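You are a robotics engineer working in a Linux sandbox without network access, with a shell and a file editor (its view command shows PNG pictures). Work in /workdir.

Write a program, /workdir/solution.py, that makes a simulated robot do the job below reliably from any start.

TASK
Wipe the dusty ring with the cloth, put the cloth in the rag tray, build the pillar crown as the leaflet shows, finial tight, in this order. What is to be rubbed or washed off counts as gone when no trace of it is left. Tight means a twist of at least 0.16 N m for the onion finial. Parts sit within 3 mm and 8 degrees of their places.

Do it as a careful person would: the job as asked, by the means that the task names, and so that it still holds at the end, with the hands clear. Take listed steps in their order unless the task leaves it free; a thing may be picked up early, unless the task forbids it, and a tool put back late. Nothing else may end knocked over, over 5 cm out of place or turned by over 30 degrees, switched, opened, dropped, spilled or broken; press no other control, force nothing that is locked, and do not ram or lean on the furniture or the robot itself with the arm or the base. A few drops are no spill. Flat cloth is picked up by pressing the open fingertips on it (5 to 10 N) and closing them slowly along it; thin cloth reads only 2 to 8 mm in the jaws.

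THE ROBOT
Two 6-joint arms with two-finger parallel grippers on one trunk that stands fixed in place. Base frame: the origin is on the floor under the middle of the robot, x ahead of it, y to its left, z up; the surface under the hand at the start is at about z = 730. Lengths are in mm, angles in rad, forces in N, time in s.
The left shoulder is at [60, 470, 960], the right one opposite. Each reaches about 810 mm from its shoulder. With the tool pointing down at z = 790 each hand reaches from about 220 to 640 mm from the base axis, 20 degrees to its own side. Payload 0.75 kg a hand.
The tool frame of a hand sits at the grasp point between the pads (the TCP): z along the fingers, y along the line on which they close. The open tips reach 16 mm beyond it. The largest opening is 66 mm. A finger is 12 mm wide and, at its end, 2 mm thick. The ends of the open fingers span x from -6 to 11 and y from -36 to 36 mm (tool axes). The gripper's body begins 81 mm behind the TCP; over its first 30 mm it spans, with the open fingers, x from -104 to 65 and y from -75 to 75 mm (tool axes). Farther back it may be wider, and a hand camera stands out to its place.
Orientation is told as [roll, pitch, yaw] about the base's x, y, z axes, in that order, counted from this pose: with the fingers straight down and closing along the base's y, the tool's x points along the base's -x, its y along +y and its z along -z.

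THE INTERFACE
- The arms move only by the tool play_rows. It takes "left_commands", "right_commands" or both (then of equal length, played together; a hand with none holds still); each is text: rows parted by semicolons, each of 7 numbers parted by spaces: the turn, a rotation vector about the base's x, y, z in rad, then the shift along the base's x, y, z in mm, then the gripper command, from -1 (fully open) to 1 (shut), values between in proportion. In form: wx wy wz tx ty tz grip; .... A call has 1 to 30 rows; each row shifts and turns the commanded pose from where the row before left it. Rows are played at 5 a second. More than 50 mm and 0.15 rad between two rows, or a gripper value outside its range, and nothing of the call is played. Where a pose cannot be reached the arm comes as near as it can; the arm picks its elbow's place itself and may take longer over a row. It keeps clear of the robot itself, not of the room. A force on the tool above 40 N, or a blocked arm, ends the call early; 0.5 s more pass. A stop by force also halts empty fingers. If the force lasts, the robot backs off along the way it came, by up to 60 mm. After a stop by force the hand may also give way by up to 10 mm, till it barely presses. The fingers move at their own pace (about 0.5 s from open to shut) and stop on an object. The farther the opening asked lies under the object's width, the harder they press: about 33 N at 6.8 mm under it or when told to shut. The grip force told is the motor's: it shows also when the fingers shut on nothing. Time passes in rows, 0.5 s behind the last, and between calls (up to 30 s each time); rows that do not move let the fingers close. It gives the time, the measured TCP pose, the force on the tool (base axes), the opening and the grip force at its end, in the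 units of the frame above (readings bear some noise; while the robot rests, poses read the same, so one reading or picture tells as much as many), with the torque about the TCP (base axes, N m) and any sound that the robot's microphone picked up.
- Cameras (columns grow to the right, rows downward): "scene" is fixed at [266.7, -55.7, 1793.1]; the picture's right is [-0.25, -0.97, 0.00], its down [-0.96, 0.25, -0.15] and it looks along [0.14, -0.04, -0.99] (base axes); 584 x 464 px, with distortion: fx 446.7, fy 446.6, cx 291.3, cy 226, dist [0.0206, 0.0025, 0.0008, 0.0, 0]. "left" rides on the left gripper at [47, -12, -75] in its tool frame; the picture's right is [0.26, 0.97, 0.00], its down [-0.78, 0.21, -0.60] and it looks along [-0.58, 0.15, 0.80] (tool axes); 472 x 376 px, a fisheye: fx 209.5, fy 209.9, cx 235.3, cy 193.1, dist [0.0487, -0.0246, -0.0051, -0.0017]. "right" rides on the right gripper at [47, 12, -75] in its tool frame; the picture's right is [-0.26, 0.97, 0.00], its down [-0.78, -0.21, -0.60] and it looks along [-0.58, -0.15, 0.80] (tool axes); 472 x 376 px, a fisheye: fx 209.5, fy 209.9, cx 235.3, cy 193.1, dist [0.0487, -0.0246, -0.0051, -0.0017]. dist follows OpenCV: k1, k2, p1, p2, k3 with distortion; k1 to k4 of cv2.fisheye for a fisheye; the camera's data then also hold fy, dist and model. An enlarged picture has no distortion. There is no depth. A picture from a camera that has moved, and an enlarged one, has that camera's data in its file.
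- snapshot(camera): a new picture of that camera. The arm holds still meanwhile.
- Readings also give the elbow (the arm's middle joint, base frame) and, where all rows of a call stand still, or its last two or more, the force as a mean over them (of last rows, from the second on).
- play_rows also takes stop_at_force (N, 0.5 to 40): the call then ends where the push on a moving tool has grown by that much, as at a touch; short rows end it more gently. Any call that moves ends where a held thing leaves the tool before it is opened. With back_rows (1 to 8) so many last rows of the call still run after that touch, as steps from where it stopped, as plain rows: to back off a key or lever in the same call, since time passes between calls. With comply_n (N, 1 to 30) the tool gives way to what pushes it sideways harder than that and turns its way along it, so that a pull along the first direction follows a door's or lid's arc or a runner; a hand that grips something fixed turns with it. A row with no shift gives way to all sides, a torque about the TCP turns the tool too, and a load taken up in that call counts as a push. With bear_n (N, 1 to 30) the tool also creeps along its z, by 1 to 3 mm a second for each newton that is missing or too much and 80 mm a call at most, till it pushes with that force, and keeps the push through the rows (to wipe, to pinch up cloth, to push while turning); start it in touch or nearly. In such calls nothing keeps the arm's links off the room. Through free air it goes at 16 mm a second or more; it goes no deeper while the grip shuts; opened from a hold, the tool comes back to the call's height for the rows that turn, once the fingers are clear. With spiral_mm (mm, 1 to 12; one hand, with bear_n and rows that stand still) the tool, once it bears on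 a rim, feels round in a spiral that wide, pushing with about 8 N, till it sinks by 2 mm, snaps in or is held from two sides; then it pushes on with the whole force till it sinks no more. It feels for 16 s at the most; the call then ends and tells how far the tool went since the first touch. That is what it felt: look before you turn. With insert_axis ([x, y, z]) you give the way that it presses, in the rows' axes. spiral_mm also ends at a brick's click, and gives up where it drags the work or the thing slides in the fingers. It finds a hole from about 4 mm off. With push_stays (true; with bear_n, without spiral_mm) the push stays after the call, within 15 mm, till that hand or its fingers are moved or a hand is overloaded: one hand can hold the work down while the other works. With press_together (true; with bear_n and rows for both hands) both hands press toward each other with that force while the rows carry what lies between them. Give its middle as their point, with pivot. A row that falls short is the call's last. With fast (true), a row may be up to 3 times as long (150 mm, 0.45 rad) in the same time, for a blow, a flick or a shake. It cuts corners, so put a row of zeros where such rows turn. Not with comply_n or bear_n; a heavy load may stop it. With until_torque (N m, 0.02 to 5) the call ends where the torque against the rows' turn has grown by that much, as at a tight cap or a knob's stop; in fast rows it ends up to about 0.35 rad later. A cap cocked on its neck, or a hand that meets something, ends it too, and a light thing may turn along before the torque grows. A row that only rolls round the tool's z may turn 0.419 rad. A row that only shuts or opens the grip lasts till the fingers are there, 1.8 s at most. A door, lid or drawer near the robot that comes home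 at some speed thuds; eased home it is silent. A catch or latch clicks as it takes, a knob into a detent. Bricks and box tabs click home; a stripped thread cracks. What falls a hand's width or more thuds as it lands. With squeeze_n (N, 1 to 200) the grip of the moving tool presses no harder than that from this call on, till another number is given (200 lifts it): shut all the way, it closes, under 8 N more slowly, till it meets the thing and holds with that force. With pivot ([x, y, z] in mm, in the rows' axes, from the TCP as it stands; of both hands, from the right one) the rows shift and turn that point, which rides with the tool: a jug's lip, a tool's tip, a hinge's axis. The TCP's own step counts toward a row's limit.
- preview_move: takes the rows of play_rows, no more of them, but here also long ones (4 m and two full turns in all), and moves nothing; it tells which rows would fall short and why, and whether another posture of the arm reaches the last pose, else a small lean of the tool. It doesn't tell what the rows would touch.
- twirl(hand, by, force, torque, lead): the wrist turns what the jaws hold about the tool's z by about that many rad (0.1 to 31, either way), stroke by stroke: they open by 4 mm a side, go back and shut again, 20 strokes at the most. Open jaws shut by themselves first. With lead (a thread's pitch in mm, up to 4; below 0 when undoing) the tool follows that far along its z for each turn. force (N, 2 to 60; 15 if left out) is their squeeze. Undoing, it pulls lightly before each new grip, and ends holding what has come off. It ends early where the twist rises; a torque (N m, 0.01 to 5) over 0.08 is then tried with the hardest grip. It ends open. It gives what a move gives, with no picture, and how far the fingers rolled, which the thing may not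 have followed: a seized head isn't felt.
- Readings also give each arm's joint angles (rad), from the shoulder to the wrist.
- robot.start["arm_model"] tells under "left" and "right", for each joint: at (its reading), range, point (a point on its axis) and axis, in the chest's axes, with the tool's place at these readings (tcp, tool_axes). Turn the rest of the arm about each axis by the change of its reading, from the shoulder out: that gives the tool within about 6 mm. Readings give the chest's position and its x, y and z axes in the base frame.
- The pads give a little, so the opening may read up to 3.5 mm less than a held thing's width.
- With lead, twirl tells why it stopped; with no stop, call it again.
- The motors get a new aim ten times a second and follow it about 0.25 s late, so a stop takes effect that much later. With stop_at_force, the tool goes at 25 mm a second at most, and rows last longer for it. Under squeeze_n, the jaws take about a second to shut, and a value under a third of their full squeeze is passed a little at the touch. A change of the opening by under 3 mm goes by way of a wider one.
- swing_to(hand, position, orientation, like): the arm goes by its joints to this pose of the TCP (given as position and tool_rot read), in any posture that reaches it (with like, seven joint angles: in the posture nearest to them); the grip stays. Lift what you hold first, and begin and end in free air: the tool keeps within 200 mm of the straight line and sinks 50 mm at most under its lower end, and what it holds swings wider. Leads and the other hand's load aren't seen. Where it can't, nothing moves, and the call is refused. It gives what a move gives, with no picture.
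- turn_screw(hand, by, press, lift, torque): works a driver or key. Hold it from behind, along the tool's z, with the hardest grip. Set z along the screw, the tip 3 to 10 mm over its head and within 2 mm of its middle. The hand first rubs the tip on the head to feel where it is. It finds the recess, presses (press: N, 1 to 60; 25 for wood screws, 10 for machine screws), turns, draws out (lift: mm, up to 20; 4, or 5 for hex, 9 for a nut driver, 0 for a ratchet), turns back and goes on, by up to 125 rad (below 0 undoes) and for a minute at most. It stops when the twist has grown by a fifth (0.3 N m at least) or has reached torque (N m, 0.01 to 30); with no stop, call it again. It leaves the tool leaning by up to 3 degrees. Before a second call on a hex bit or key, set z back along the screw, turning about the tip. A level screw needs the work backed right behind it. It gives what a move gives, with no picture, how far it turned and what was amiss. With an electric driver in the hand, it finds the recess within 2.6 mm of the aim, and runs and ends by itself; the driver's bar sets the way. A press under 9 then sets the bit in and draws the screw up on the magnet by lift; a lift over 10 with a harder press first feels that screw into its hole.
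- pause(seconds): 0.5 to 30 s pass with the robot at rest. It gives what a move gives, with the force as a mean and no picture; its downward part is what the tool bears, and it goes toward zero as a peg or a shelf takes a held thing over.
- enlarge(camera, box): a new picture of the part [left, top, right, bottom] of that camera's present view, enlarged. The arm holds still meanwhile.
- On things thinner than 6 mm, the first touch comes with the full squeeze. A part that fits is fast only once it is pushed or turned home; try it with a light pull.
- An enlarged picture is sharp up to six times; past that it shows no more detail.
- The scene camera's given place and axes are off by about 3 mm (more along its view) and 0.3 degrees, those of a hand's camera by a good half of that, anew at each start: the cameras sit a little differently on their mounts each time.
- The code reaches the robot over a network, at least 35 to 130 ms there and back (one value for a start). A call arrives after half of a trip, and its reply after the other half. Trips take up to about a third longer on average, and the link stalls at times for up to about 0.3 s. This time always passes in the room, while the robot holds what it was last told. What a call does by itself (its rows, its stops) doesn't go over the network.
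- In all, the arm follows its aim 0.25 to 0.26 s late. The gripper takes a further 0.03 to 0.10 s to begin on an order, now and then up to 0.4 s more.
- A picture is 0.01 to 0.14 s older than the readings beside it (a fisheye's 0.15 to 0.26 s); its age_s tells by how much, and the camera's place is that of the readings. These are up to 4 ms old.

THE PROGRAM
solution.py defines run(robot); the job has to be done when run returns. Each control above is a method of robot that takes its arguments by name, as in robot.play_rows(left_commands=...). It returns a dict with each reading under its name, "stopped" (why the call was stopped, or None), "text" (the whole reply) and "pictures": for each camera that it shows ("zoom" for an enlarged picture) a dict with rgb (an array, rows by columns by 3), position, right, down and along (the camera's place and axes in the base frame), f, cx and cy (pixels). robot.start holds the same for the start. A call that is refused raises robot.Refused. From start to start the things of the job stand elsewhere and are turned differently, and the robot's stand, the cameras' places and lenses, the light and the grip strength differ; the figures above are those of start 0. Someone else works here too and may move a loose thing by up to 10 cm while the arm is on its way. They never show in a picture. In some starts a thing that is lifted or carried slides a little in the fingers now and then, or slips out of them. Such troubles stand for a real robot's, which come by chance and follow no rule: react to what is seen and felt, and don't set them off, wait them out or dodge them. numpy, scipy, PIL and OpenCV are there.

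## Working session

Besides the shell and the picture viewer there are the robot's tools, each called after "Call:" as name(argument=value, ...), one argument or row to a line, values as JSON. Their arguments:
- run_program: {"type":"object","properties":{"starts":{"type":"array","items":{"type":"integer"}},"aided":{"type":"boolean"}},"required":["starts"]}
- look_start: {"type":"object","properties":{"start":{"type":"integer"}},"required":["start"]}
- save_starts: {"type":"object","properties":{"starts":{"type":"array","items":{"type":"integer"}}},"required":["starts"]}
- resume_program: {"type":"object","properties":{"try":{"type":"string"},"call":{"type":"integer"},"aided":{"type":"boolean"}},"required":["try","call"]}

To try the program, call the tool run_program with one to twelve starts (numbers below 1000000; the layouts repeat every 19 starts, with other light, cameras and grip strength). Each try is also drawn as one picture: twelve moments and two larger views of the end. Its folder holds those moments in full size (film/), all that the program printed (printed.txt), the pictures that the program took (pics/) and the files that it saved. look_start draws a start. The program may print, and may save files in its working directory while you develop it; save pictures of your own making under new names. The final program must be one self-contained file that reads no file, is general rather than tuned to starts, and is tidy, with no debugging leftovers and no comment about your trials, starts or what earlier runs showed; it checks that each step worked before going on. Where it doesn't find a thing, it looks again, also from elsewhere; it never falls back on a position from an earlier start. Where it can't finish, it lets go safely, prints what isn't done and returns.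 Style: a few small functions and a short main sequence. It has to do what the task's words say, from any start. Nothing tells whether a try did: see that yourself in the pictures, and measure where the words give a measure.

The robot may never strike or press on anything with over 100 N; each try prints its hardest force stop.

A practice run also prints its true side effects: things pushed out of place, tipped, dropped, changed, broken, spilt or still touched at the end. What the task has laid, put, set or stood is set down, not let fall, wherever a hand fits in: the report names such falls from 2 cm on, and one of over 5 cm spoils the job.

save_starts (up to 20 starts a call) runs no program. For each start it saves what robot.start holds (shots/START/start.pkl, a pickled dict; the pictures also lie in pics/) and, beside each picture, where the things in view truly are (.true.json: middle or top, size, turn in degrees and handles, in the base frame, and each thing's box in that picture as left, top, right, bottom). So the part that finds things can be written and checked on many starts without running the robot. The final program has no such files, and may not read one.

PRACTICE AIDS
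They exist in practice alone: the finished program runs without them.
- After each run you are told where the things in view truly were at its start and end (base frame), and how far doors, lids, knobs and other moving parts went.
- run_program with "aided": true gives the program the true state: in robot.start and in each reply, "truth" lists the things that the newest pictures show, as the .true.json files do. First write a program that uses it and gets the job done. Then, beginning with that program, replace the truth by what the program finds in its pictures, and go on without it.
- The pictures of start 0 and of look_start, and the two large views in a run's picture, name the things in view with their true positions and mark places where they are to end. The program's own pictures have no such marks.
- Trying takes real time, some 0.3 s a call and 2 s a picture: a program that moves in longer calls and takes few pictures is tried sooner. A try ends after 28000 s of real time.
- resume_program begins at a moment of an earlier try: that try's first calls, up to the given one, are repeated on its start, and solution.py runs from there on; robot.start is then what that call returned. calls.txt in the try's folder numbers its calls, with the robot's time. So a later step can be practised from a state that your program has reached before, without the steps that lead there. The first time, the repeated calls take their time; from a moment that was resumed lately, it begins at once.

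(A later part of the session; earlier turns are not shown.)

Call:
run_program(
  starts=[0,2,3,4,5,6,10,12,15,16,17,18],
  aided=true,
)

```text
start 0: the program ran to its end; ended at 1036 s after 488 calls; force stops 0; side effects: none; picture: runs/045_start0/film.png
truly, at the start (base frame, mm): cloth middle [552.0, -411.0, 741.0]; dusty ring middle [403.0, 56.0, 754.0], turned -9.0 degrees; rag tray top [383.0, -180.0, 746.0], turned -90.0 degrees; pillar plate middle [568.0, 40.0, 816.0], turned -23.0 degrees; brass band middle [362.0, -63.0, 750.0], turned -113.0 degrees; ribbed globe middle [467.0, 287.0, 764.0], turned -10.0 degrees; brass band middle [330.0, 9.0, 750.0], turned 115.0 degrees; bright ring middle [565.0, 178.0, 754.0], turned 52.0 degrees; onion finial middle [582.0, -251.0, 775.0], turned 90.0 degrees; rag tray middle [383.0, -180.0, 754.0], turned -90.0 degrees; green job board middle [463.0, 10.0, 736.0], turned -90.0 degrees
truly, at the end (base frame, mm): cloth middle [552.0, -411.0, 741.0]; dusty ring middle [372.0, -15.0, 754.0], turned 117.0 degrees; rag tray top [383.0, -180.0, 746.0], turned -90.0 degrees; pillar plate middle [568.0, 40.0, 816.0], turned -23.0 degrees; brass band middle [615.0, 260.0, 750.0], turned -82.0 degrees; ribbed globe middle [467.0, 287.0, 764.0], turned -10.0 degrees; brass band middle [508.0, 20.0, 762.0], turned 165.0 degrees; bright ring middle [563.0, 160.0, 754.0], turned -58.0 degrees; onion finial middle [338.0, 113.0, 775.0], turned 177.0 degrees; green job board middle [463.0, 10.0, 736.0], turned -90.0 degrees; rag tray middle [383.0, -180.0, 754.0], turned -90.0 degrees; leaflet middle [816.0, 2.0, 863.0], turned -100.0 degrees
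[('finial', 'A', 1), ('first ', 'B', 1), ('bright', 'D', 1), ('dusty ', 'C', 0)]

start 2: the program ran to its end; ended at 1181 s after 520 calls; force stops 0; side effects: none; picture: runs/045_start2/film.png
truly, at the start (base frame, mm): cloth middle [502.0, -261.0, 741.0]; dusty ring middle [395.0, 283.0, 754.0], turned 12.0 degrees; rag tray top [333.0, -30.0, 746.0], turned -90.0 degrees; pillar plate middle [525.0, 112.0, 816.0], turned 100.0 degrees; brass band middle [383.0, 99.0, 750.0], turned 84.0 degrees; ribbed globe middle [345.0, 380.0, 764.0], turned 90.0 degrees; brass band middle [484.0, 214.0, 750.0], turned -87.0 degrees; bright ring middle [448.0, 449.0, 751.0], turned 141.0 degrees; onion finial middle [481.0, -30.0, 775.0], turned 111.0 degrees; rag tray middle [333.0, -30.0, 754.0], turned -90.0 degrees; green job board middle [413.0, 160.0, 736.0], turned -90.0 degrees
truly, at the end (base frame, mm): cloth middle [502.0, -261.0, 741.0]; dusty ring middle [605.0, 193.0, 754.0], turned -171.0 degrees; pillar plate middle [525.0, 112.0, 816.0], turned 100.0 degrees; brass band middle [557.0, 163.0, 762.0], turned 133.0 degrees; ribbed globe middle [439.0, 238.0, 764.0], turned -168.0 degrees; brass band middle [541.0, 386.0, 750.0], turned 112.0 degrees; bright ring middle [546.0, 284.0, 754.0], turned 43.0 degrees; onion finial middle [322.0, -30.0, 779.0], turned 101.0 degrees; green job board middle [413.0, 160.0, 736.0], turned -90.0 degrees; rag tray middle [333.0, -30.0, 754.0], turned -90.0 degrees; leaflet middle [775.0, 173.0, 863.0], turned -100.0 degrees
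[('finial', 'C', 0), ('first ', 'B', 1), ('bright', 'D', 1), ('dusty ', 'D', 0), ('globe', 'A', 1)]

start 3: the program ran to its end; ended at 807 s after 355 calls; force stops 0; side effects: none; picture: runs/045_start3/film.png
truly, at the start (base frame, mm): cloth middle [552.0, -411.0, 741.0]; dusty ring middle [417.0, -51.0, 754.0], turned -76.0 degrees; rag tray top [383.0, -180.0, 746.0], turned -90.0 degrees; pillar plate middle [598.0, -131.0, 816.0], turned 94.0 degrees; brass band middle [313.0, 121.0, 750.0], turned 9.0 degrees; ribbed globe middle [578.0, 172.0, 764.0], turned -170.0 degrees; brass band middle [446.0, 130.0, 750.0], turned 90.0 degrees; bright ring middle [625.0, 90.0, 754.0], turned 78.0 degrees; onion finial middle [532.0, -245.0, 775.0], turned -16.0 degrees; rag tray middle [383.0, -180.0, 754.0], turned -90.0 degrees
truly, at the end (base frame, mm): cloth middle [552.0, -411.0, 741.0]; dusty ring middle [412.0, -15.0, 754.0], turned -16.0 degrees; rag tray top [383.0, -180.0, 746.0], turned -90.0 degrees; pillar plate middle [599.0, -131.0, 816.0], turned 94.0 degrees; brass band middle [313.0, 121.0, 750.0], turned 9.0 degrees; ribbed globe middle [661.0, 155.0, 769.0], turned 6.0 degrees; brass band middle [542.0, 82.0, 750.0], turned -81.0 degrees; bright ring middle [625.0, 90.0, 754.0], turned 78.0 degrees; onion finial middle [364.0, 235.0, 775.0], turned 5.0 degrees; rag tray middle [383.0, -180.0, 754.0], turned -90.0 degrees; green job board middle [463.0, 10.0, 736.0], turned -90.0 degrees; leaflet middle [823.0, -9.0, 863.0], turned -81.0 degrees
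[('finial', 'C', 1), ('first ', 'A', 1), ('bright', 'no grasp'), ('globe', 'A', 0)]

start 4: the program ran to its end; ended at 1230 s after 507 calls; force stops 0; side effects: none; picture: runs/045_start4/film.png
truly, at the start (base frame, mm): cloth middle [502.0, -311.0, 741.0]; dusty ring middle [431.0, 264.0, 754.0], turned -17.0 degrees; rag tray top [333.0, -80.0, 746.0], turned -90.0 degrees; pillar plate middle [503.0, 80.0, 816.0], turned -90.0 degrees; brass band middle [400.0, 136.0, 750.0], turned 57.0 degrees; ribbed globe middle [327.0, 145.0, 764.0], turned -154.0 degrees; brass band middle [561.0, 302.0, 750.0], turned 165.0 degrees; bright ring middle [347.0, 318.0, 754.0], turned -165.0 degrees; onion finial middle [563.0, -113.0, 775.0], turned -12.0 degrees; rag tray middle [333.0, -80.0, 754.0], turned -90.0 degrees; green job board middle [413.0, 110.0, 736.0], turned -90.0 degrees
truly, at the end (base frame, mm): cloth middle [502.0, -311.0, 741.0]; dusty ring middle [466.0, 309.0, 754.0], turned 11.0 degrees; rag tray top [333.0, -80.0, 746.0], turned -90.0 degrees; pillar plate middle [503.0, 80.0, 816.0], turned -90.0 degrees; brass band middle [565.0, 233.0, 750.0], turned 25.0 degrees; ribbed globe middle [537.0, 100.0, 781.0], turned -73.0 degrees; brass band middle [561.0, 302.0, 750.0], turned 165.0 degrees; bright ring middle [571.0, 146.0, 760.0], turned 55.0 degrees; onion finial middle [312.0, 62.0, 775.0], turned 114.0 degrees; green job board middle [413.0, 110.0, 736.0], turned -90.0 degrees; leaflet middle [766.0, 132.0, 863.0], turned -92.0 degrees; rag tray middle [333.0, -80.0, 754.0], turned -90.0 degrees
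[('finial', 'A', 2), ('first ', 'A', 1), ('bright', 'B', 0), ('dusty ', 'D', 1), ('globe', 'B', 0)]

start 5: the program ran to its end; ended at 1005 s after 457 calls; force stops 0; side effects: none; picture: runs/045_start5/film.png
truly, at the start (base frame, mm): cloth middle [552.0, -311.0, 741.0]; dusty ring middle [558.0, 65.0, 754.0], turned -15.0 degrees; rag tray top [451.0, -90.0, 746.0], turned -81.0 degrees; pillar plate middle [574.0, 216.0, 816.0], turned -95.0 degrees; brass band middle [303.0, 80.0, 750.0], turned -56.0 degrees; ribbed globe middle [404.0, 175.0, 764.0], turned -178.0 degrees; brass band middle [545.0, 338.0, 750.0], turned 72.0 degrees; bright ring middle [332.0, 272.0, 754.0], turned 61.0 degrees; onion finial middle [608.0, -55.0, 775.0], turned -97.0 degrees; green job board middle [457.0, 84.0, 736.0], turned -90.0 degrees; rag tray middle [451.0, -90.0, 754.0], turned -81.0 degrees
truly, at the end (base frame, mm): cloth middle [552.0, -311.0, 741.0]; dusty ring middle [430.0, 262.0, 754.0], turned -43.0 degrees; rag tray top [450.0, -78.0, 746.0], turned -81.0 degrees; pillar plate middle [574.0, 216.0, 816.0], turned -95.0 degrees; brass band middle [460.0, 82.0, 750.0], turned 148.0 degrees; ribbed globe middle [404.0, 175.0, 764.0], turned -178.0 degrees; bright ring middle [385.0, 83.0, 754.0], turned 95.0 degrees; onion finial middle [431.0, -40.0, 779.0], turned -116.0 degrees; green job board middle [457.0, 84.0, 736.0], turned -90.0 degrees; rag tray middle [450.0, -78.0, 754.0], turned -81.0 degrees; leaflet middle [791.0, 123.0, 863.0], turned -95.0 degrees
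[('finial', 'C', 0), ('first ', 'A', 1), ('bright', 'A', 1), ('dusty ', 'C', 2)]

start 6: the program ran to its end; ended at 1006 s after 454 calls; force stops 0; side effects: none; picture: runs/045_start6/film.png
truly, at the start (base frame, mm): cloth middle [552.0, -311.0, 741.0]; dusty ring middle [462.0, 187.0, 754.0], turned -167.0 degrees; rag tray top [376.0, -89.0, 746.0], turned -90.0 degrees; pillar plate middle [570.0, 52.0, 816.0], turned -36.0 degrees; brass band middle [323.0, 294.0, 750.0], turned -84.0 degrees; ribbed globe middle [611.0, 271.0, 764.0], turned 51.0 degrees; brass band middle [559.0, 190.0, 750.0], turned -160.0 degrees; bright ring middle [371.0, 48.0, 754.0], turned 78.0 degrees; onion finial middle [588.0, -121.0, 775.0], turned -70.0 degrees; rag tray middle [376.0, -89.0, 754.0], turned -90.0 degrees; green job board middle [457.0, 101.0, 736.0], turned -90.0 degrees
truly, at the end (base frame, mm): cloth middle [552.0, -311.0, 741.0]; dusty ring middle [534.0, 251.0, 754.0], turned 153.0 degrees; rag tray top [376.0, -89.0, 746.0], turned -90.0 degrees; pillar plate middle [570.0, 52.0, 816.0], turned -36.0 degrees; brass band middle [553.0, 143.0, 756.0], turned 95.0 degrees; ribbed globe middle [556.0, 86.0, 781.0], turned 8.0 degrees; brass band middle [334.0, 177.0, 750.0], turned 1.0 degrees; bright ring middle [450.0, 197.0, 754.0], turned -151.0 degrees; onion finial middle [408.0, 325.0, 775.0], turned -45.0 degrees; green job board middle [457.0, 101.0, 736.0], turned -90.0 degrees; leaflet middle [782.0, 65.0, 863.0], turned -90.0 degrees; rag tray middle [376.0, -89.0, 754.0], turned -90.0 degrees
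[('finial', 'A', 1), ('first ', 'B', 1), ('bright', 'D', 1), ('dusty ', 'D', 1), ('globe', 'B', 0)]

start 10: the program ran to its end; ended at 70 s after 27 calls; force stops 0; side effects: none; picture: runs/045_start10/film.png
truly, at the start (base frame, mm): cloth middle [502.0, -411.0, 741.0]; dusty ring middle [285.0, 28.0, 754.0], turned -132.0 degrees; rag tray top [333.0, -180.0, 746.0], turned -90.0 degrees; pillar plate middle [546.0, -89.0, 816.0], turned 102.0 degrees; brass band middle [571.0, 100.0, 750.0], turned 55.0 degrees; ribbed globe middle [381.0, -12.0, 764.0], turned -132.0 degrees; brass band middle [430.0, 282.0, 750.0], turned 115.0 degrees; bright ring middle [384.0, 177.0, 754.0], turned -91.0 degrees; onion finial middle [539.0, -227.0, 775.0], turned -54.0 degrees; rag tray middle [333.0, -180.0, 754.0], turned -90.0 degrees; green job board middle [413.0, 10.0, 736.0], turned -90.0 degrees
truly, at the end (base frame, mm): cloth middle [502.0, -411.0, 741.0]; dusty ring middle [285.0, 28.0, 754.0], turned -132.0 degrees; rag tray top [333.0, -180.0, 746.0], turned -90.0 degrees; pillar plate middle [546.0, -89.0, 816.0], turned 102.0 degrees; brass band middle [571.0, 100.0, 750.0], turned 55.0 degrees; ribbed globe middle [381.0, -12.0, 764.0], turned -132.0 degrees; brass band middle [430.0, 282.0, 750.0], turned 115.0 degrees; bright ring middle [384.0, 177.0, 754.0], turned -91.0 degrees; onion finial middle [539.0, -227.0, 775.0], turned -54.0 degrees
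TROUBLE the right camera does not make out the board

start 12: the program ran to its end; ended at 1187 s after 510 calls; force stops 0; side effects: none; picture: runs/045_start12/film.png
truly, at the start (base frame, mm): cloth middle [552.0, -411.0, 741.0]; dusty ring middle [422.0, 60.0, 754.0], turned -108.0 degrees; rag tray top [439.0, -176.0, 746.0], turned -90.0 degrees; pillar plate middle [571.0, 65.0, 816.0], turned 62.0 degrees; brass band middle [317.0, 102.0, 750.0], turned -39.0 degrees; ribbed globe middle [324.0, 13.0, 764.0], turned 136.0 degrees; brass band middle [562.0, 246.0, 750.0], turned 57.0 degrees; bright ring middle [487.0, 204.0, 754.0], turned 13.0 degrees; onion finial middle [606.0, -174.0, 775.0], turned 38.0 degrees; rag tray middle [439.0, -176.0, 754.0], turned -90.0 degrees; green job board middle [465.0, 19.0, 736.0], turned -90.0 degrees
truly, at the end (base frame, mm): cloth middle [552.0, -411.0, 741.0]; dusty ring middle [509.0, 186.0, 754.0], turned -109.0 degrees; rag tray top [439.0, -176.0, 746.0], turned -89.0 degrees; pillar plate middle [574.0, 59.0, 816.0], turned 62.0 degrees; brass band middle [615.0, 269.0, 750.0], turned -107.0 degrees; ribbed globe middle [457.0, -66.0, 769.0], turned 78.0 degrees; brass band middle [552.0, 159.0, 750.0], turned 88.0 degrees; bright ring middle [361.0, 54.0, 754.0], turned -1.0 degrees; onion finial middle [392.0, 194.0, 775.0], turned -5.0 degrees; green job board middle [466.0, 19.0, 736.0], turned -90.0 degrees; rag tray middle [439.0, -176.0, 754.0], turned -89.0 degrees; leaflet middle [812.0, -22.0, 863.0], turned -86.0 degrees
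[('finial', 'A', 1), ('first ', 'B', 1), ('bright', 'D', 0), ('dusty ', 'D', 1), ('globe', 'A', 0)]

start 15: the program ran to its end; ended at 1137 s after 614 calls; force stops 0; side effects: none; picture: runs/045_start15/film.png
truly, at the start (base frame, mm): cloth middle [552.0, -311.0, 741.0]; dusty ring middle [392.0, 95.0, 754.0], turned 81.0 degrees; rag tray top [383.0, -80.0, 746.0], turned -90.0 degrees; pillar plate middle [580.0, 73.0, 816.0], turned -154.0 degrees; brass band middle [300.0, 145.0, 750.0], turned 117.0 degrees; ribbed globe middle [576.0, 292.0, 764.0], turned -103.0 degrees; brass band middle [477.0, 200.0, 750.0], turned -23.0 degrees; bright ring middle [339.0, 273.0, 754.0], turned 116.0 degrees; onion finial middle [597.0, -187.0, 771.0], turned -48.0 degrees; rag tray middle [383.0, -80.0, 754.0], turned -90.0 degrees; green job board middle [463.0, 110.0, 736.0], turned -90.0 degrees
truly, at the end (base frame, mm): cloth middle [552.0, -311.0, 741.0]; dusty ring middle [465.0, 185.0, 754.0], turned -70.0 degrees; rag tray top [383.0, -80.0, 746.0], turned -90.0 degrees; pillar plate middle [580.0, 73.0, 816.0], turned -154.0 degrees; brass band middle [300.0, 145.0, 750.0], turned 117.0 degrees; ribbed globe middle [564.0, 333.0, 764.0], turned -104.0 degrees; brass band middle [566.0, 210.0, 750.0], turned 132.0 degrees; bright ring middle [489.0, 289.0, 754.0], turned 6.0 degrees; onion finial middle [272.0, 45.0, 762.0], turned 56.0 degrees; green job board middle [463.0, 110.0, 736.0], turned -90.0 degrees; leaflet middle [775.0, 132.0, 863.0], turned -90.0 degrees
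[('finial', 'A', 0), ('first ', 'A', 1), ('bright', 'D', 1), ('dusty ', 'D', 1), ('globe', 'A', 1)]

start 16: the program ran to its end; ended at 1225 s after 569 calls; force stops 0; side effects: none; picture: runs/045_start16/film.png
truly, at the start (base frame, mm): cloth middle [552.0, -411.0, 741.0]; dusty ring middle [318.0, 177.0, 754.0], turned 170.0 degrees; rag tray top [383.0, -180.0, 746.0], turned -90.0 degrees; pillar plate middle [553.0, -20.0, 816.0], turned -90.0 degrees; brass band middle [524.0, 147.0, 750.0], turned -19.0 degrees; ribbed globe middle [526.0, 220.0, 764.0], turned 87.0 degrees; brass band middle [399.0, 170.0, 750.0], turned -153.0 degrees; bright ring middle [436.0, -33.0, 754.0], turned 77.0 degrees; onion finial middle [542.0, -133.0, 775.0], turned -77.0 degrees; rag tray middle [383.0, -180.0, 754.0], turned -90.0 degrees; green job board middle [463.0, 10.0, 736.0], turned -90.0 degrees
truly, at the end (base frame, mm): cloth middle [552.0, -411.0, 741.0]; dusty ring middle [462.0, 236.0, 754.0], turned -141.0 degrees; rag tray top [383.0, -180.0, 746.0], turned -90.0 degrees; pillar plate middle [553.0, -20.0, 816.0], turned -90.0 degrees; brass band middle [594.0, 30.0, 762.0], turned -110.0 degrees; ribbed globe middle [339.0, -58.0, 769.0], turned -53.0 degrees; brass band middle [399.0, 170.0, 750.0], turned -153.0 degrees; bright ring middle [514.0, 132.0, 754.0], turned 132.0 degrees; onion finial middle [313.0, 41.0, 762.0], turned -124.0 degrees; rag tray middle [383.0, -180.0, 754.0], turned -90.0 degrees; green job board middle [463.0, 10.0, 736.0], turned -90.0 degrees
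[('finial', 'A', 0), ('first ', 'B', 0), ('bright', 'B', 1), ('globe', 'A', 0)]

start 17: the program ran to its end; ended at 804 s after 362 calls; force stops 0; side effects: none; picture: runs/045_start17/film.png
truly, at the start (base frame, mm): cloth middle [552.0, -361.0, 741.0]; dusty ring middle [367.0, 278.0, 754.0], turned 90.0 degrees; rag tray top [384.0, -90.0, 746.0], turned -96.0 degrees; pillar plate middle [599.0, 107.0, 816.0], turned -93.0 degrees; brass band middle [474.0, 328.0, 750.0], turned -28.0 degrees; ribbed globe middle [602.0, 273.0, 764.0], turned 138.0 degrees; brass band middle [418.0, 86.0, 750.0], turned -20.0 degrees; bright ring middle [335.0, 39.0, 754.0], turned -171.0 degrees; onion finial middle [606.0, -120.0, 775.0], turned -173.0 degrees; rag tray middle [384.0, -90.0, 754.0], turned -96.0 degrees; green job board middle [463.0, 60.0, 736.0], turned -90.0 degrees
truly, at the end (base frame, mm): cloth middle [552.0, -361.0, 741.0]; dusty ring middle [363.0, 214.0, 754.0], turned 81.0 degrees; rag tray top [384.0, -90.0, 746.0], turned -96.0 degrees; pillar plate middle [599.0, 107.0, 816.0], turned -93.0 degrees; brass band middle [517.0, 258.0, 750.0], turned 162.0 degrees; ribbed globe middle [618.0, 232.0, 764.0], turned 100.0 degrees; brass band middle [427.0, 136.0, 750.0], turned 173.0 degrees; bright ring middle [342.0, 134.0, 754.0], turned -22.0 degrees; onion finial middle [388.0, -92.0, 779.0], turned -104.0 degrees; green job board middle [463.0, 60.0, 736.0], turned -90.0 degrees; leaflet middle [815.0, 63.0, 863.0], turned -98.0 degrees; rag tray middle [384.0, -90.0, 754.0], turned -96.0 degrees
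[('finial', 'C', 0), ('first ', 'A', 1), ('bright', 'D', 1), ('dusty ', 'D', 1), ('globe', 'A', 1)]

start 18: the program ran to its end; ended at 1019 s after 456 calls; force stops 0; side effects: crown vase on the floor; picture: runs/045_start18/film.png
truly, at the start (base frame, mm): cloth middle [552.0, -311.0, 741.0]; dusty ring middle [369.0, 313.0, 754.0], turned 153.0 degrees; rag tray top [383.0, -80.0, 746.0], turned -90.0 degrees; pillar plate middle [569.0, 166.0, 816.0], turned -73.0 degrees; brass band middle [450.0, 39.0, 750.0], turned -1.0 degrees; ribbed globe middle [607.0, 302.0, 764.0], turned -179.0 degrees; brass band middle [447.0, 331.0, 750.0], turned 31.0 degrees; bright ring middle [551.0, 37.0, 754.0], turned 67.0 degrees; onion finial middle [555.0, -69.0, 775.0], turned 83.0 degrees; rag tray middle [383.0, -80.0, 754.0], turned -90.0 degrees; green job board middle [463.0, 110.0, 736.0], turned -90.0 degrees
truly, at the end (base frame, mm): cloth middle [552.0, -311.0, 741.0]; dusty ring middle [362.0, 136.0, 754.0], turned 171.0 degrees; rag tray top [383.0, -80.0, 746.0], turned -90.0 degrees; pillar plate middle [569.0, 166.0, 816.0], turned -73.0 degrees; brass band middle [412.0, 59.0, 750.0], turned 1.0 degrees; brass band middle [447.0, 331.0, 750.0], turned 31.0 degrees; bright ring middle [555.0, 280.0, 754.0], turned -23.0 degrees; onion finial middle [311.0, 62.0, 775.0], turned -134.0 degrees; green job board middle [463.0, 110.0, 736.0], turned -90.0 degrees; leaflet middle [815.0, 162.0, 863.0], turned -90.0 degrees; rag tray middle [383.0, -80.0, 754.0], turned -90.0 degrees
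[('finial', 'A', 1), ('first ', 'B', 1), ('bright', 'B', 0), ('dusty ', 'D', 2), ('globe', 'A', 0)]
```

```bash
cd /workdir; wc -l src/*.py; cat src/a_base.py src/b_arm.py src/c_view.py
```

```text
   91 src/a_base.py
  188 src/b_arm.py
  140 src/c_view.py
  136 src/d_solid.py
  335 src/e_survey.py
  124 src/f_plan.py
  192 src/g_handle.py
  234 src/h_build.py
  133 src/i_cloth.py
  127 src/j_main.py
 1700 total
"""Wipe the dusty ring, lay the cloth in the tray and build the pillar crown.

The left hand builds. The right hand wipes and passes on what the left cannot reach.
Lengths are in mm; poses are (position, rotation matrix) in the base frame.
"""
from collections import namedtuple
from copy import copy
from itertools import islice

import cv2
import numpy as np
from scipy.ndimage import map_coordinates
from scipy.optimize import linear_sum_assignment
from scipy.spatial.transform import Rotation

EX, EY, UP = np.eye(3)
TABLE, BOARD = 730.0, 742.0
COLLAR, PILLAR_TOP, STUD_TOP = 12, 137, 149  # heights over the board
BOARD_SIZE, TRAY_SIZE, PLATE_SIZE = (560, 400), (160, 160), (120, 120)


class Trouble(Exception):
    """A step did not work."""


# ---------------------------------------------------------------- geometry

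def turn(vector):
    return cv2.Rodrigues(np.array(vector, float))[0]


def turn_of(matrix):
    return Rotation.from_matrix(matrix).as_rotvec()


def norm(v):
    return np.linalg.norm(v, axis=-1)


def unit(v):
    return v / (norm(v)[..., None] + 1e-12)


def level(p, z=0.0):
    return np.multiply(p, [1, 1, 0]) + UP * z


def heading(degrees):
    return np.array([np.cos(np.radians(degrees)), np.sin(np.radians(degrees)), 0])


def angle(a, b):
    return np.degrees(np.arccos(np.clip(unit(a) @ unit(b), -1, 1)))


def align(a, b):
    """The shortest rotation that takes direction a to direction b."""
    return turn(unit(np.cross(a, b)) * np.radians(angle(a, b)))


def tool(azimuth, tilt, roll=0):
    """Fingers leaning by tilt toward azimuth (degrees); at roll 0 the camera is below them."""
    a, t, r = np.radians([azimuth, tilt, roll])
    return turn(UP * a) @ turn(-EY * t) @ np.diag([-1.0, 1, -1]) @ turn(UP * r)


def compose(a, b):
    return a[0] + a[1] @ b[0], a[1] @ b[1]


def place_points(pose, points):
    return pose[0] + points @ pose[1].T


def invert(a):
    return -a[0] @ a[1], a[1].T


def upright(place, z=BOARD):
    return level(place, z), np.eye(3)


def above(pose, height):
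    return pose[0] + UP * height, pose[1]


def corners(centre, size, yaw):
    signs = np.array([[1, 1, 0], [-1, 1, 0], [-1, -1, 0], [1, -1, 0]])
    return centre + (signs * [size[0] / 2, size[1] / 2, 0]) @ turn(UP * yaw).T


# ---------------------------------------------------------------- arms

UPPER_ARM, FOREARM, HAND, ELBOW_BEND = 305.9, 300.0, 199.7, 0.1974
FLANGE = np.array([[0, 0, 1.0], [0, 1, 0], [-1, 0, 0]])
COMPLIANCE = np.array([5, 6.4, 3, 9, 11, 45]) / 1000  # rad per N m
WIDE_OPEN = 66.0
PINCH = np.array([3.5, 0, 10])  # the point between the pads, in tool axes, where a part is held
FINGER = np.array([(-1.3, 16), (8.6, 16), (21, -38), (30, -50), (22, -73), (-22, -73), (-28, -53)])


def cuboid(*spans):
    """Points at most 25 mm apart that fill a box."""
    return np.stack(np.meshgrid(*[np.linspace(a, b, int((b - a) / 25) + 2) for a, b in spans]), -1).reshape(-1, 3)


PALM = [cuboid((-37, 32), (-77, 77), (-113, -73)), cuboid((-118, -66), (-25, 25), (-142, -93)),
        cuboid((42, 66), (-25, 25), (-97, -73)), cuboid((-42, 30), (-30, 30), (-235, -113))]


def fingers(opening):
    """Points on the edges of both fingers, in tool axes."""
    x, z = np.linspace(FINGER, np.roll(FINGER, -1, 0), 6, endpoint=False).reshape(-1, 2).T
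    half = np.r_[np.c_[x, opening / 2 + 0.13 * (16 - z), z], np.c_[x, opening / 2 + 2 + 0.39 * (16 - z), z]]
    return [half, half * [1, -1, 1]]


def shoulder_load(q):
    return 5.7 * np.sin(q[1] + ELBOW_BEND) + 3.9 * np.sin(q[1] + q[2])


def friction(q, way):
    """The efforts that the joints need to move, each in its way."""
    load = shoulder_load(q)
    return way * [0.3, 0.35 + 0.42 * abs(load), 1.8, 0.08, 0.37, 0.03] - [0, 0.5 + 0.06 * load, 0.2, 0, 0, 0]


class Arm:
    """One arm: kinematics, calibration, and motion that allows for droop and friction."""

    def __init__(self, robot, side):
        self.robot, self.side = robot, side
        self.sign = 1 if side == 'left' else -1
        self.shoulder = np.array([60.0, 470.0 * self.sign, 960.0])
        self.errors = np.zeros(16)  # joint offsets, shoulder shift, camera shift, camera turn, hand length
        self.opening = WIDE_OPEN
        self.read(robot.start)
        self.lens = robot.start['pictures'][side]
        p, R = self.forward(self.q)
        self.mount = R.T @ (self.lens['position'] - p), R.T @ axes_of(self.lens)

    def read(self, reply):
        """Note the joint angles, the opening, and the torque that each motor exerts beyond the arm's weight."""
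        q = np.delete(reply[self.side + '_joint angles'], 2)
        p, R = self.forward(q)
        nearby = [self.forward(q + d) for d in np.eye(6) / 1000]
        shifts = np.array([p1 - p for p1, _ in nearby[:3]])
        self.q = q + np.linalg.solve(shifts.T, reply[self.side + '_position'] - p) @ np.eye(3, 6) / 1000
        self.width = reply[self.side + '_width']
        force = reply.get(self.side + '_mean force', reply[self.side + '_wrist_force'])
        self.effort = -np.r_[[(p1 - p - (R1 - R)[:, 2] * HAND) @ force for p1, R1 in nearby[:3]],
                             [1000 * turn_of(R1 @ R.T) @ reply[self.side + '_ft_torque'] for _, R1 in nearby[3:]]]
        return reply

    def forward(self, q):
        m = -self.sign
        waist = turn(UP * m * q[0])
        elbow = self.shoulder + waist @ turn(EY * (q[1] + ELBOW_BEND)) @ UP * UPPER_ARM
        fore = waist @ turn(EY * (q[1] + q[2] - np.pi / 2))
        hand = fore @ turn(EX * m * q[3]) @ turn(EY * q[4]) @ turn(EX * m * q[5])
        return elbow + fore[:, 0] * FOREARM + hand[:, 0] * HAND, hand @ FLANGE

    def pose(self, q=None, errors=None):
        """Where the tool truly is when the joints read q."""
        e = self.errors if errors is None else errors
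        p, R = self.forward((self.q if q is None else q) + e[:6])
        return p + e[6:9] + R[:, 2] * e[15], R

    def camera(self, q=None, errors=None):
        e = self.errors if errors is None else errors
        p, R = self.pose(q, e)
        return p + R @ (self.mount[0] + e[9:12]), R @ turn(e[12:15]) @ self.mount[1]

    def solve(self, p, R):
        """Joint readings that bring the tool to a pose, or None out of reach."""
        d = p - self.errors[6:9] - R[:, 2] * (HAND + self.errors[15]) - self.shoulder
        span, m = norm(d), -self.sign
        if not 150 < span < UPPER_ARM + FOREARM - 2:
            return None
        azimuth, rise = np.arctan2(d[1], d[0]), np.arcsin(d[2] / span)
        a = np.arccos((UPPER_ARM ** 2 + span ** 2 - FOREARM ** 2) / (2 * UPPER_ARM * span))
        b = np.arccos((FOREARM ** 2 + span ** 2 - UPPER_ARM ** 2) / (2 * FOREARM * span))
        lift = np.pi / 2 - rise - a - ELBOW_BEND
        M = (turn(UP * azimuth) @ turn(EY * (b - rise))).T @ R @ FLANGE.T
        wrist = m * np.arctan2(M[1, 0], -M[2, 0]), np.arccos(np.clip(M[0, 0], -1, 1)), m * np.arctan2(M[0, 1], M[0, 2])
        return np.array([m * azimuth, lift, b - rise + np.pi / 2 - lift, *wrist]) - self.errors[:6]

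    def reach(self, p, R):
        q = self.solve(p, R)
        if q is None:
            raise Trouble('the %s hand cannot reach %s' % (self.side, np.round(p)))
        return q

    def command(self, q, effort):
        """The commanded pose under which the soft joints stand at q and exert that effort."""
        return self.forward(q + COMPLIANCE * effort - np.eye(6)[1] * 0.0025 * shoulder_load(q))

    def rows(self, path, slack=False):
        """Command rows that take the joints through path; with slack, those that stay put stop pushing."""
        rows, last, effort = [], self.q, friction(self.q, np.zeros(6)) if slack else self.effort
        p0, R0 = self.command(last, self.effort)
        for q in path:
            moving = np.abs(q - last) > 4e-4
            last, effort = np.where(moving, q, last), np.where(moving, friction(q, np.sign(q - last)), effort)
            p1, R1 = self.command(q, effort)
            step = np.r_[turn_of(R1 @ R0.T), p1 - p0]
            parts = int(max(norm(step[:3]) / 0.148, norm(step[3:]) / 49)) + 1
            rows += [step / parts] * parts
            p0, R0 = p1, R1
        return rows

    def send(self, rows, **options):
        text = ';'.join(' '.join('%.5f' % v for v in row) for row in rows)
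        return self.read(self.robot.play_rows(**{self.side + '_commands': text}, **options))

    def play(self, rows, openings=None, **options):
        """Play any number of rows; returns why they were stopped, if they were."""
        openings = [self.opening] * len(rows) if openings is None else openings
        rows, self.opening = np.c_[rows, 1 - 2 * np.array(openings) / WIDE_OPEN], openings[-1]
        for first in range(0, len(rows), 30):
            stopped = self.send(rows[first:first + 30], **options)['stopped']
            if stopped:
                self.send([rows[-1] * np.eye(7)[6]] * 2)
                return stopped

    def follow(self, path):
        """Go along a joint path and come to rest."""
        stopped = self.play(self.rows(path + path[-1:] * 3))
        if stopped:
            raise Trouble(stopped)

    def joint_path(self, start, goal, step=1):
        fine = [self.forward(q) for q in np.linspace(start, goal, 7)]
        steps = [max(norm(b[0] - a[0]) / 40, norm(turn_of(b[1] @ a[1].T)) / 0.13) for a, b in zip(fine, fine[1:])]
        count = int(max(6 * max(steps), np.abs(goal - start).max() / 0.17) / step) + 1
        return list(np.linspace(start, goal, count + 1)[1:])

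    def line(self, start, goal, step):
        """Joint path along a straight line between two poses."""
        shift, spin = goal[0] - start[0], turn_of(goal[1] @ start[1].T)
        count = int(max(norm(shift) / step, norm(spin) * 250 / step)) + 1
        return [self.reach(start[0] + shift * t, turn(spin * t) @ start[1]) for t in np.linspace(0, 1, count + 1)[1:]]

    def swing(self, goal):
        self.follow(self.joint_path(self.q, goal))

    def move(self, p, R=None, step=20):
        self.follow(self.line(self.pose(), (p, self.pose()[1] if R is None else R), step))

    def shift(self, by, step=12):
        self.move(self.pose()[0] + by, step=step)

    def rest(self, count, **options):
        return self.play([np.zeros(6)] * count, **options)

    def relax(self):
        self.play(self.rows([self.q] * 3, slack=True))

    def grip(self, opening, **options):
        self.opening = opening
        self.rest(2, **options)

    def grips(self):
        return self.width > 20

    def press(self, force, count=9, **options):
        """Creep down until the tool bears with that force."""
        return self.rest(count, bear_n=force, insert_axis=[0, 0, -1], **options)

    def look(self):
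        return View(self.robot.snapshot(camera=self.side)['pictures'][self.side], self.camera(), self.side)

    def body(self, q, hand):
        """Points on the hand, given in tool axes, and under the forearm."""
        p, R = self.pose(q)
        elbow = self.shoulder + turn(-UP * self.sign * q[0]) @ turn(EY * (q[1] + ELBOW_BEND)) @ UP * UPPER_ARM
        forearm = np.linspace(p - R[:, 2] * HAND, elbow, 11)[:6, None] + grid(22, 44, EX, EY) - UP * 35
        return np.vstack([place_points((p, R), hand), forearm.reshape(-1, 3)])

# ---------------------------------------------------------------- pictures

def axes_of(picture):
    return np.array([picture['right'], picture['down'], picture['along']]).T


def sample(image, u):
    """Image values at pixel positions u[..., 2]."""
    flat = u.reshape(-1, 2).T[::-1]
    layers = image.reshape(*image.shape[:2], -1).transpose(2, 0, 1)
    return np.stack([map_coordinates(a, flat, order=1, mode='nearest') for a in layers], -1).reshape(*u.shape[:-1], -1)


def grain_of(image):
    """The direction of the local edge as (cos, sin) of twice its normal's angle, shrunk where it is faint."""
    gx, gy = (cv2.Sobel(image, cv2.CV_32F, *d, scale=1 / 8) for d in ((1, 0), (0, 1)))
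    parts = np.stack([(gx * gx - gy * gy).sum(2), (2 * gx * gy).sum(2), (gx * gx + gy * gy).sum(2)], -1)
    parts = cv2.GaussianBlur(parts, (0, 0), 0.7)
    return parts[..., :2] / (parts[..., 2:] + 0.03)


class View:
    """A picture with the pose and the lens of its camera."""

    def __init__(self, picture, pose=None, camera='scene'):
        self.camera, self.covers = camera, []
        self.rgb = np.asarray(picture['rgb'], np.float32)
        self.eye, self.axes = pose or (np.array(picture['position']), axes_of(picture))
        self.focal = np.array([picture['f'], picture.get('fy') or picture['f']])
        self.middle = np.array([picture['cx'], picture['cy']])
        self.fisheye = picture.get('model') == 'fisheye'
        self.k = np.zeros(4) if picture.get('dist') is None else picture['dist']
        self.size = np.array(self.rgb.shape[1::-1])
        self.smooth = cv2.GaussianBlur(self.rgb, (0, 0), 0.8)
        self.green = (self.smooth[..., 1] - self.smooth[..., 0]) / (self.smooth.sum(2) + 40)
        self.grain = grain_of(np.sqrt(self.smooth + 4))
        self.clear = np.zeros(self.rgb.shape[:2], np.uint8)
        self.clear[3:-3, 3:-3] = 1
        if self.fisheye:
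            rows, columns = np.indices(self.clear.shape)
            self.clear[np.hypot(columns - self.middle[0], rows - self.middle[1]) > 1.07 * self.focal[0]] = 0

    def project(self, points, pose=None):
        eye, axes = pose or (self.eye, self.axes)
        d = (points - eye) @ axes
        off, k = norm(d[..., :2]) + 1e-9, self.k
        if self.fisheye:
            t = np.minimum(np.arctan2(off, d[..., 2]), 1.35)
            radius = t * (1 + t ** 2 * (k[0] + t ** 2 * (k[1] + t ** 2 * (k[2] + t ** 2 * k[3]))))
        else:
            t = off / np.maximum(d[..., 2], 1)
            radius = t * (1 + t ** 2 * (k[0] + t ** 2 * k[1]))
        return d[..., :2] * (radius / off)[..., None] * self.focal + self.middle

    def shows(self, u):
        at = np.clip(np.rint(u), 0, self.size - 1).astype(int)
        return self.clear[at[..., 1], at[..., 0]] > 0

    def hide(self, points, margin=0):
        """Leave out what a convex body through these points covers."""
        hull = cv2.convexHull(np.rint(np.clip(self.project(points), -9999, 9999)).astype(np.int32))
        cv2.fillConvexPoly(self.clear, hull, 0)
        cv2.polylines(self.clear, [hull], True, 0, 2 * margin + 1)
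        self.covers.append(points)

    def enlarge(self, robot, points):
        """A new, closer view that takes in these points."""
        u = self.project(points)
        box = np.r_[np.clip(u.min(0) - 4, 0, self.size - 30), np.clip(u.max(0) + 4, 29, self.size - 1)]
        picture = robot.enlarge(camera=self.camera, box=[int(v) for v in box])['pictures']['zoom']
        view = View(picture, (self.eye, self.axes), self.camera)
        for cover in self.covers:
            view.hide(cover, 3)
        return view

    def exposure(self):
        """How bright the board looks."""
        green = self.smooth[self.green > 0.015]
        return np.median(green.sum(-1)) if len(green) > 100 else 300.0

    def board_edges(self, lines):
        """Strength of the step from wood to green along search lines."""
        colour, green = sample(self.smooth, lines), sample(self.green, lines)[..., 0]
        tint = colour[..., 1] - colour[..., 0]
        woody = (green < -0.015) & (colour[..., 2] > 0.42 * colour[..., 0])
        near = np.ones((1, 9), np.uint8)
        both = cv2.dilate(np.uint8(woody), near) & cv2.dilate(np.uint8(green > 0.015), near)
        return np.maximum(tint[:, 2:] - tint[:, :-2], 0) * both[:, 1:-1] / 6

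    def any_edges(self, lines):
        """Strength of any change of colour along search lines."""
        colour = np.sqrt(sample(self.smooth, lines) + 4)
        return norm(colour[:, 2:] - colour[:, :-2]) / 0.5


def match(views, outline, pixels, spread, reaches, edges=View.any_edges):
    """Fit parameters, expected at zero within spread, so that model curves lie on the pictures' edges.

    outline(x, view) gives points and tangents; pixels(x, view, points) projects them.
    Returns the parameters and the share of the visible points that lie on an edge.
    """
    spread = np.array(spread, float)
    x = np.zeros(len(spread))
    for reach in reaches:
        found = [nearest_edges(view, *outline(x, view), pixels, x, spread, reach, edges) for view in views]
        J, gap, weight = (np.concatenate(part) for part in zip(*found))
        step = np.zeros(len(x))
        for scale in (reach / 1.5, reach / 3, reach / 5, reach / 5):
            w = weight / (1 + ((gap - J @ step) / max(scale, 0.4)) ** 2) / max(scale, 1) ** 2
            step = np.linalg.solve(J.T * w @ J + np.eye(len(x)), J.T * w @ gap - x / spread)
        x = x + step * spread
    return x, weight @ (np.abs(gap - J @ step) < 1) / (len(gap) + 10)


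def nearest_edges(view, points, tangents, pixels, x, spread, reach, edges):
    """For each visible point: how it moves with x, the way to the best edge across it, and a weight."""
    u = pixels(x, view, points)
    seen = view.shows(u)
    points, tangents, u = points[seen], tangents[seen], u[seen]
    if not len(u):
        return np.zeros((0, len(x))), np.zeros(0), np.zeros(0)
    across = unit(pixels(x, view, points + 0.1 * tangents) - u)[:, ::-1] * [1, -1]
    offsets = np.arange(-reach - 1, reach + 1.1, 0.5)
    lines = u[:, None] + offsets[:, None] * across[:, None]
    offsets, strength = offsets[1:-1], edges(view, lines) * view.shows(lines[:, 1:-1])
    before, here, after = strength[:, :-2], strength[:, 1:-1], strength[:, 2:]
    peaks = np.sqrt(here) * (here >= before) * (here > after) * np.exp(-0.7 * (offsets[1:-1] / reach) ** 2)
    best = np.arange(len(u)), peaks.argmax(1)
    fine = (after - before)[best] / (4 * (2 * here - before - after)[best] + 1e-6)
    J = [((pixels(x + d, view, points) - u) * across).sum(1) * 100 for d in np.diag(spread) / 100]
    return np.array(J).T, offsets[1:-1][best[1]] + np.clip(fine, -0.3, 0.3), np.minimum(here[best], 1) * (peaks[best] > 0)


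def polygon(points, count):
    """Points and tangents along the sides of a closed polygon."""
    sides = np.roll(points, -1, 0) - points
    along = points[:, None] + np.linspace(0.04, 0.96, count)[:, None] * sides[:, None]
    return along.reshape(-1, 3), np.repeat(unit(sides), count, 0)
```

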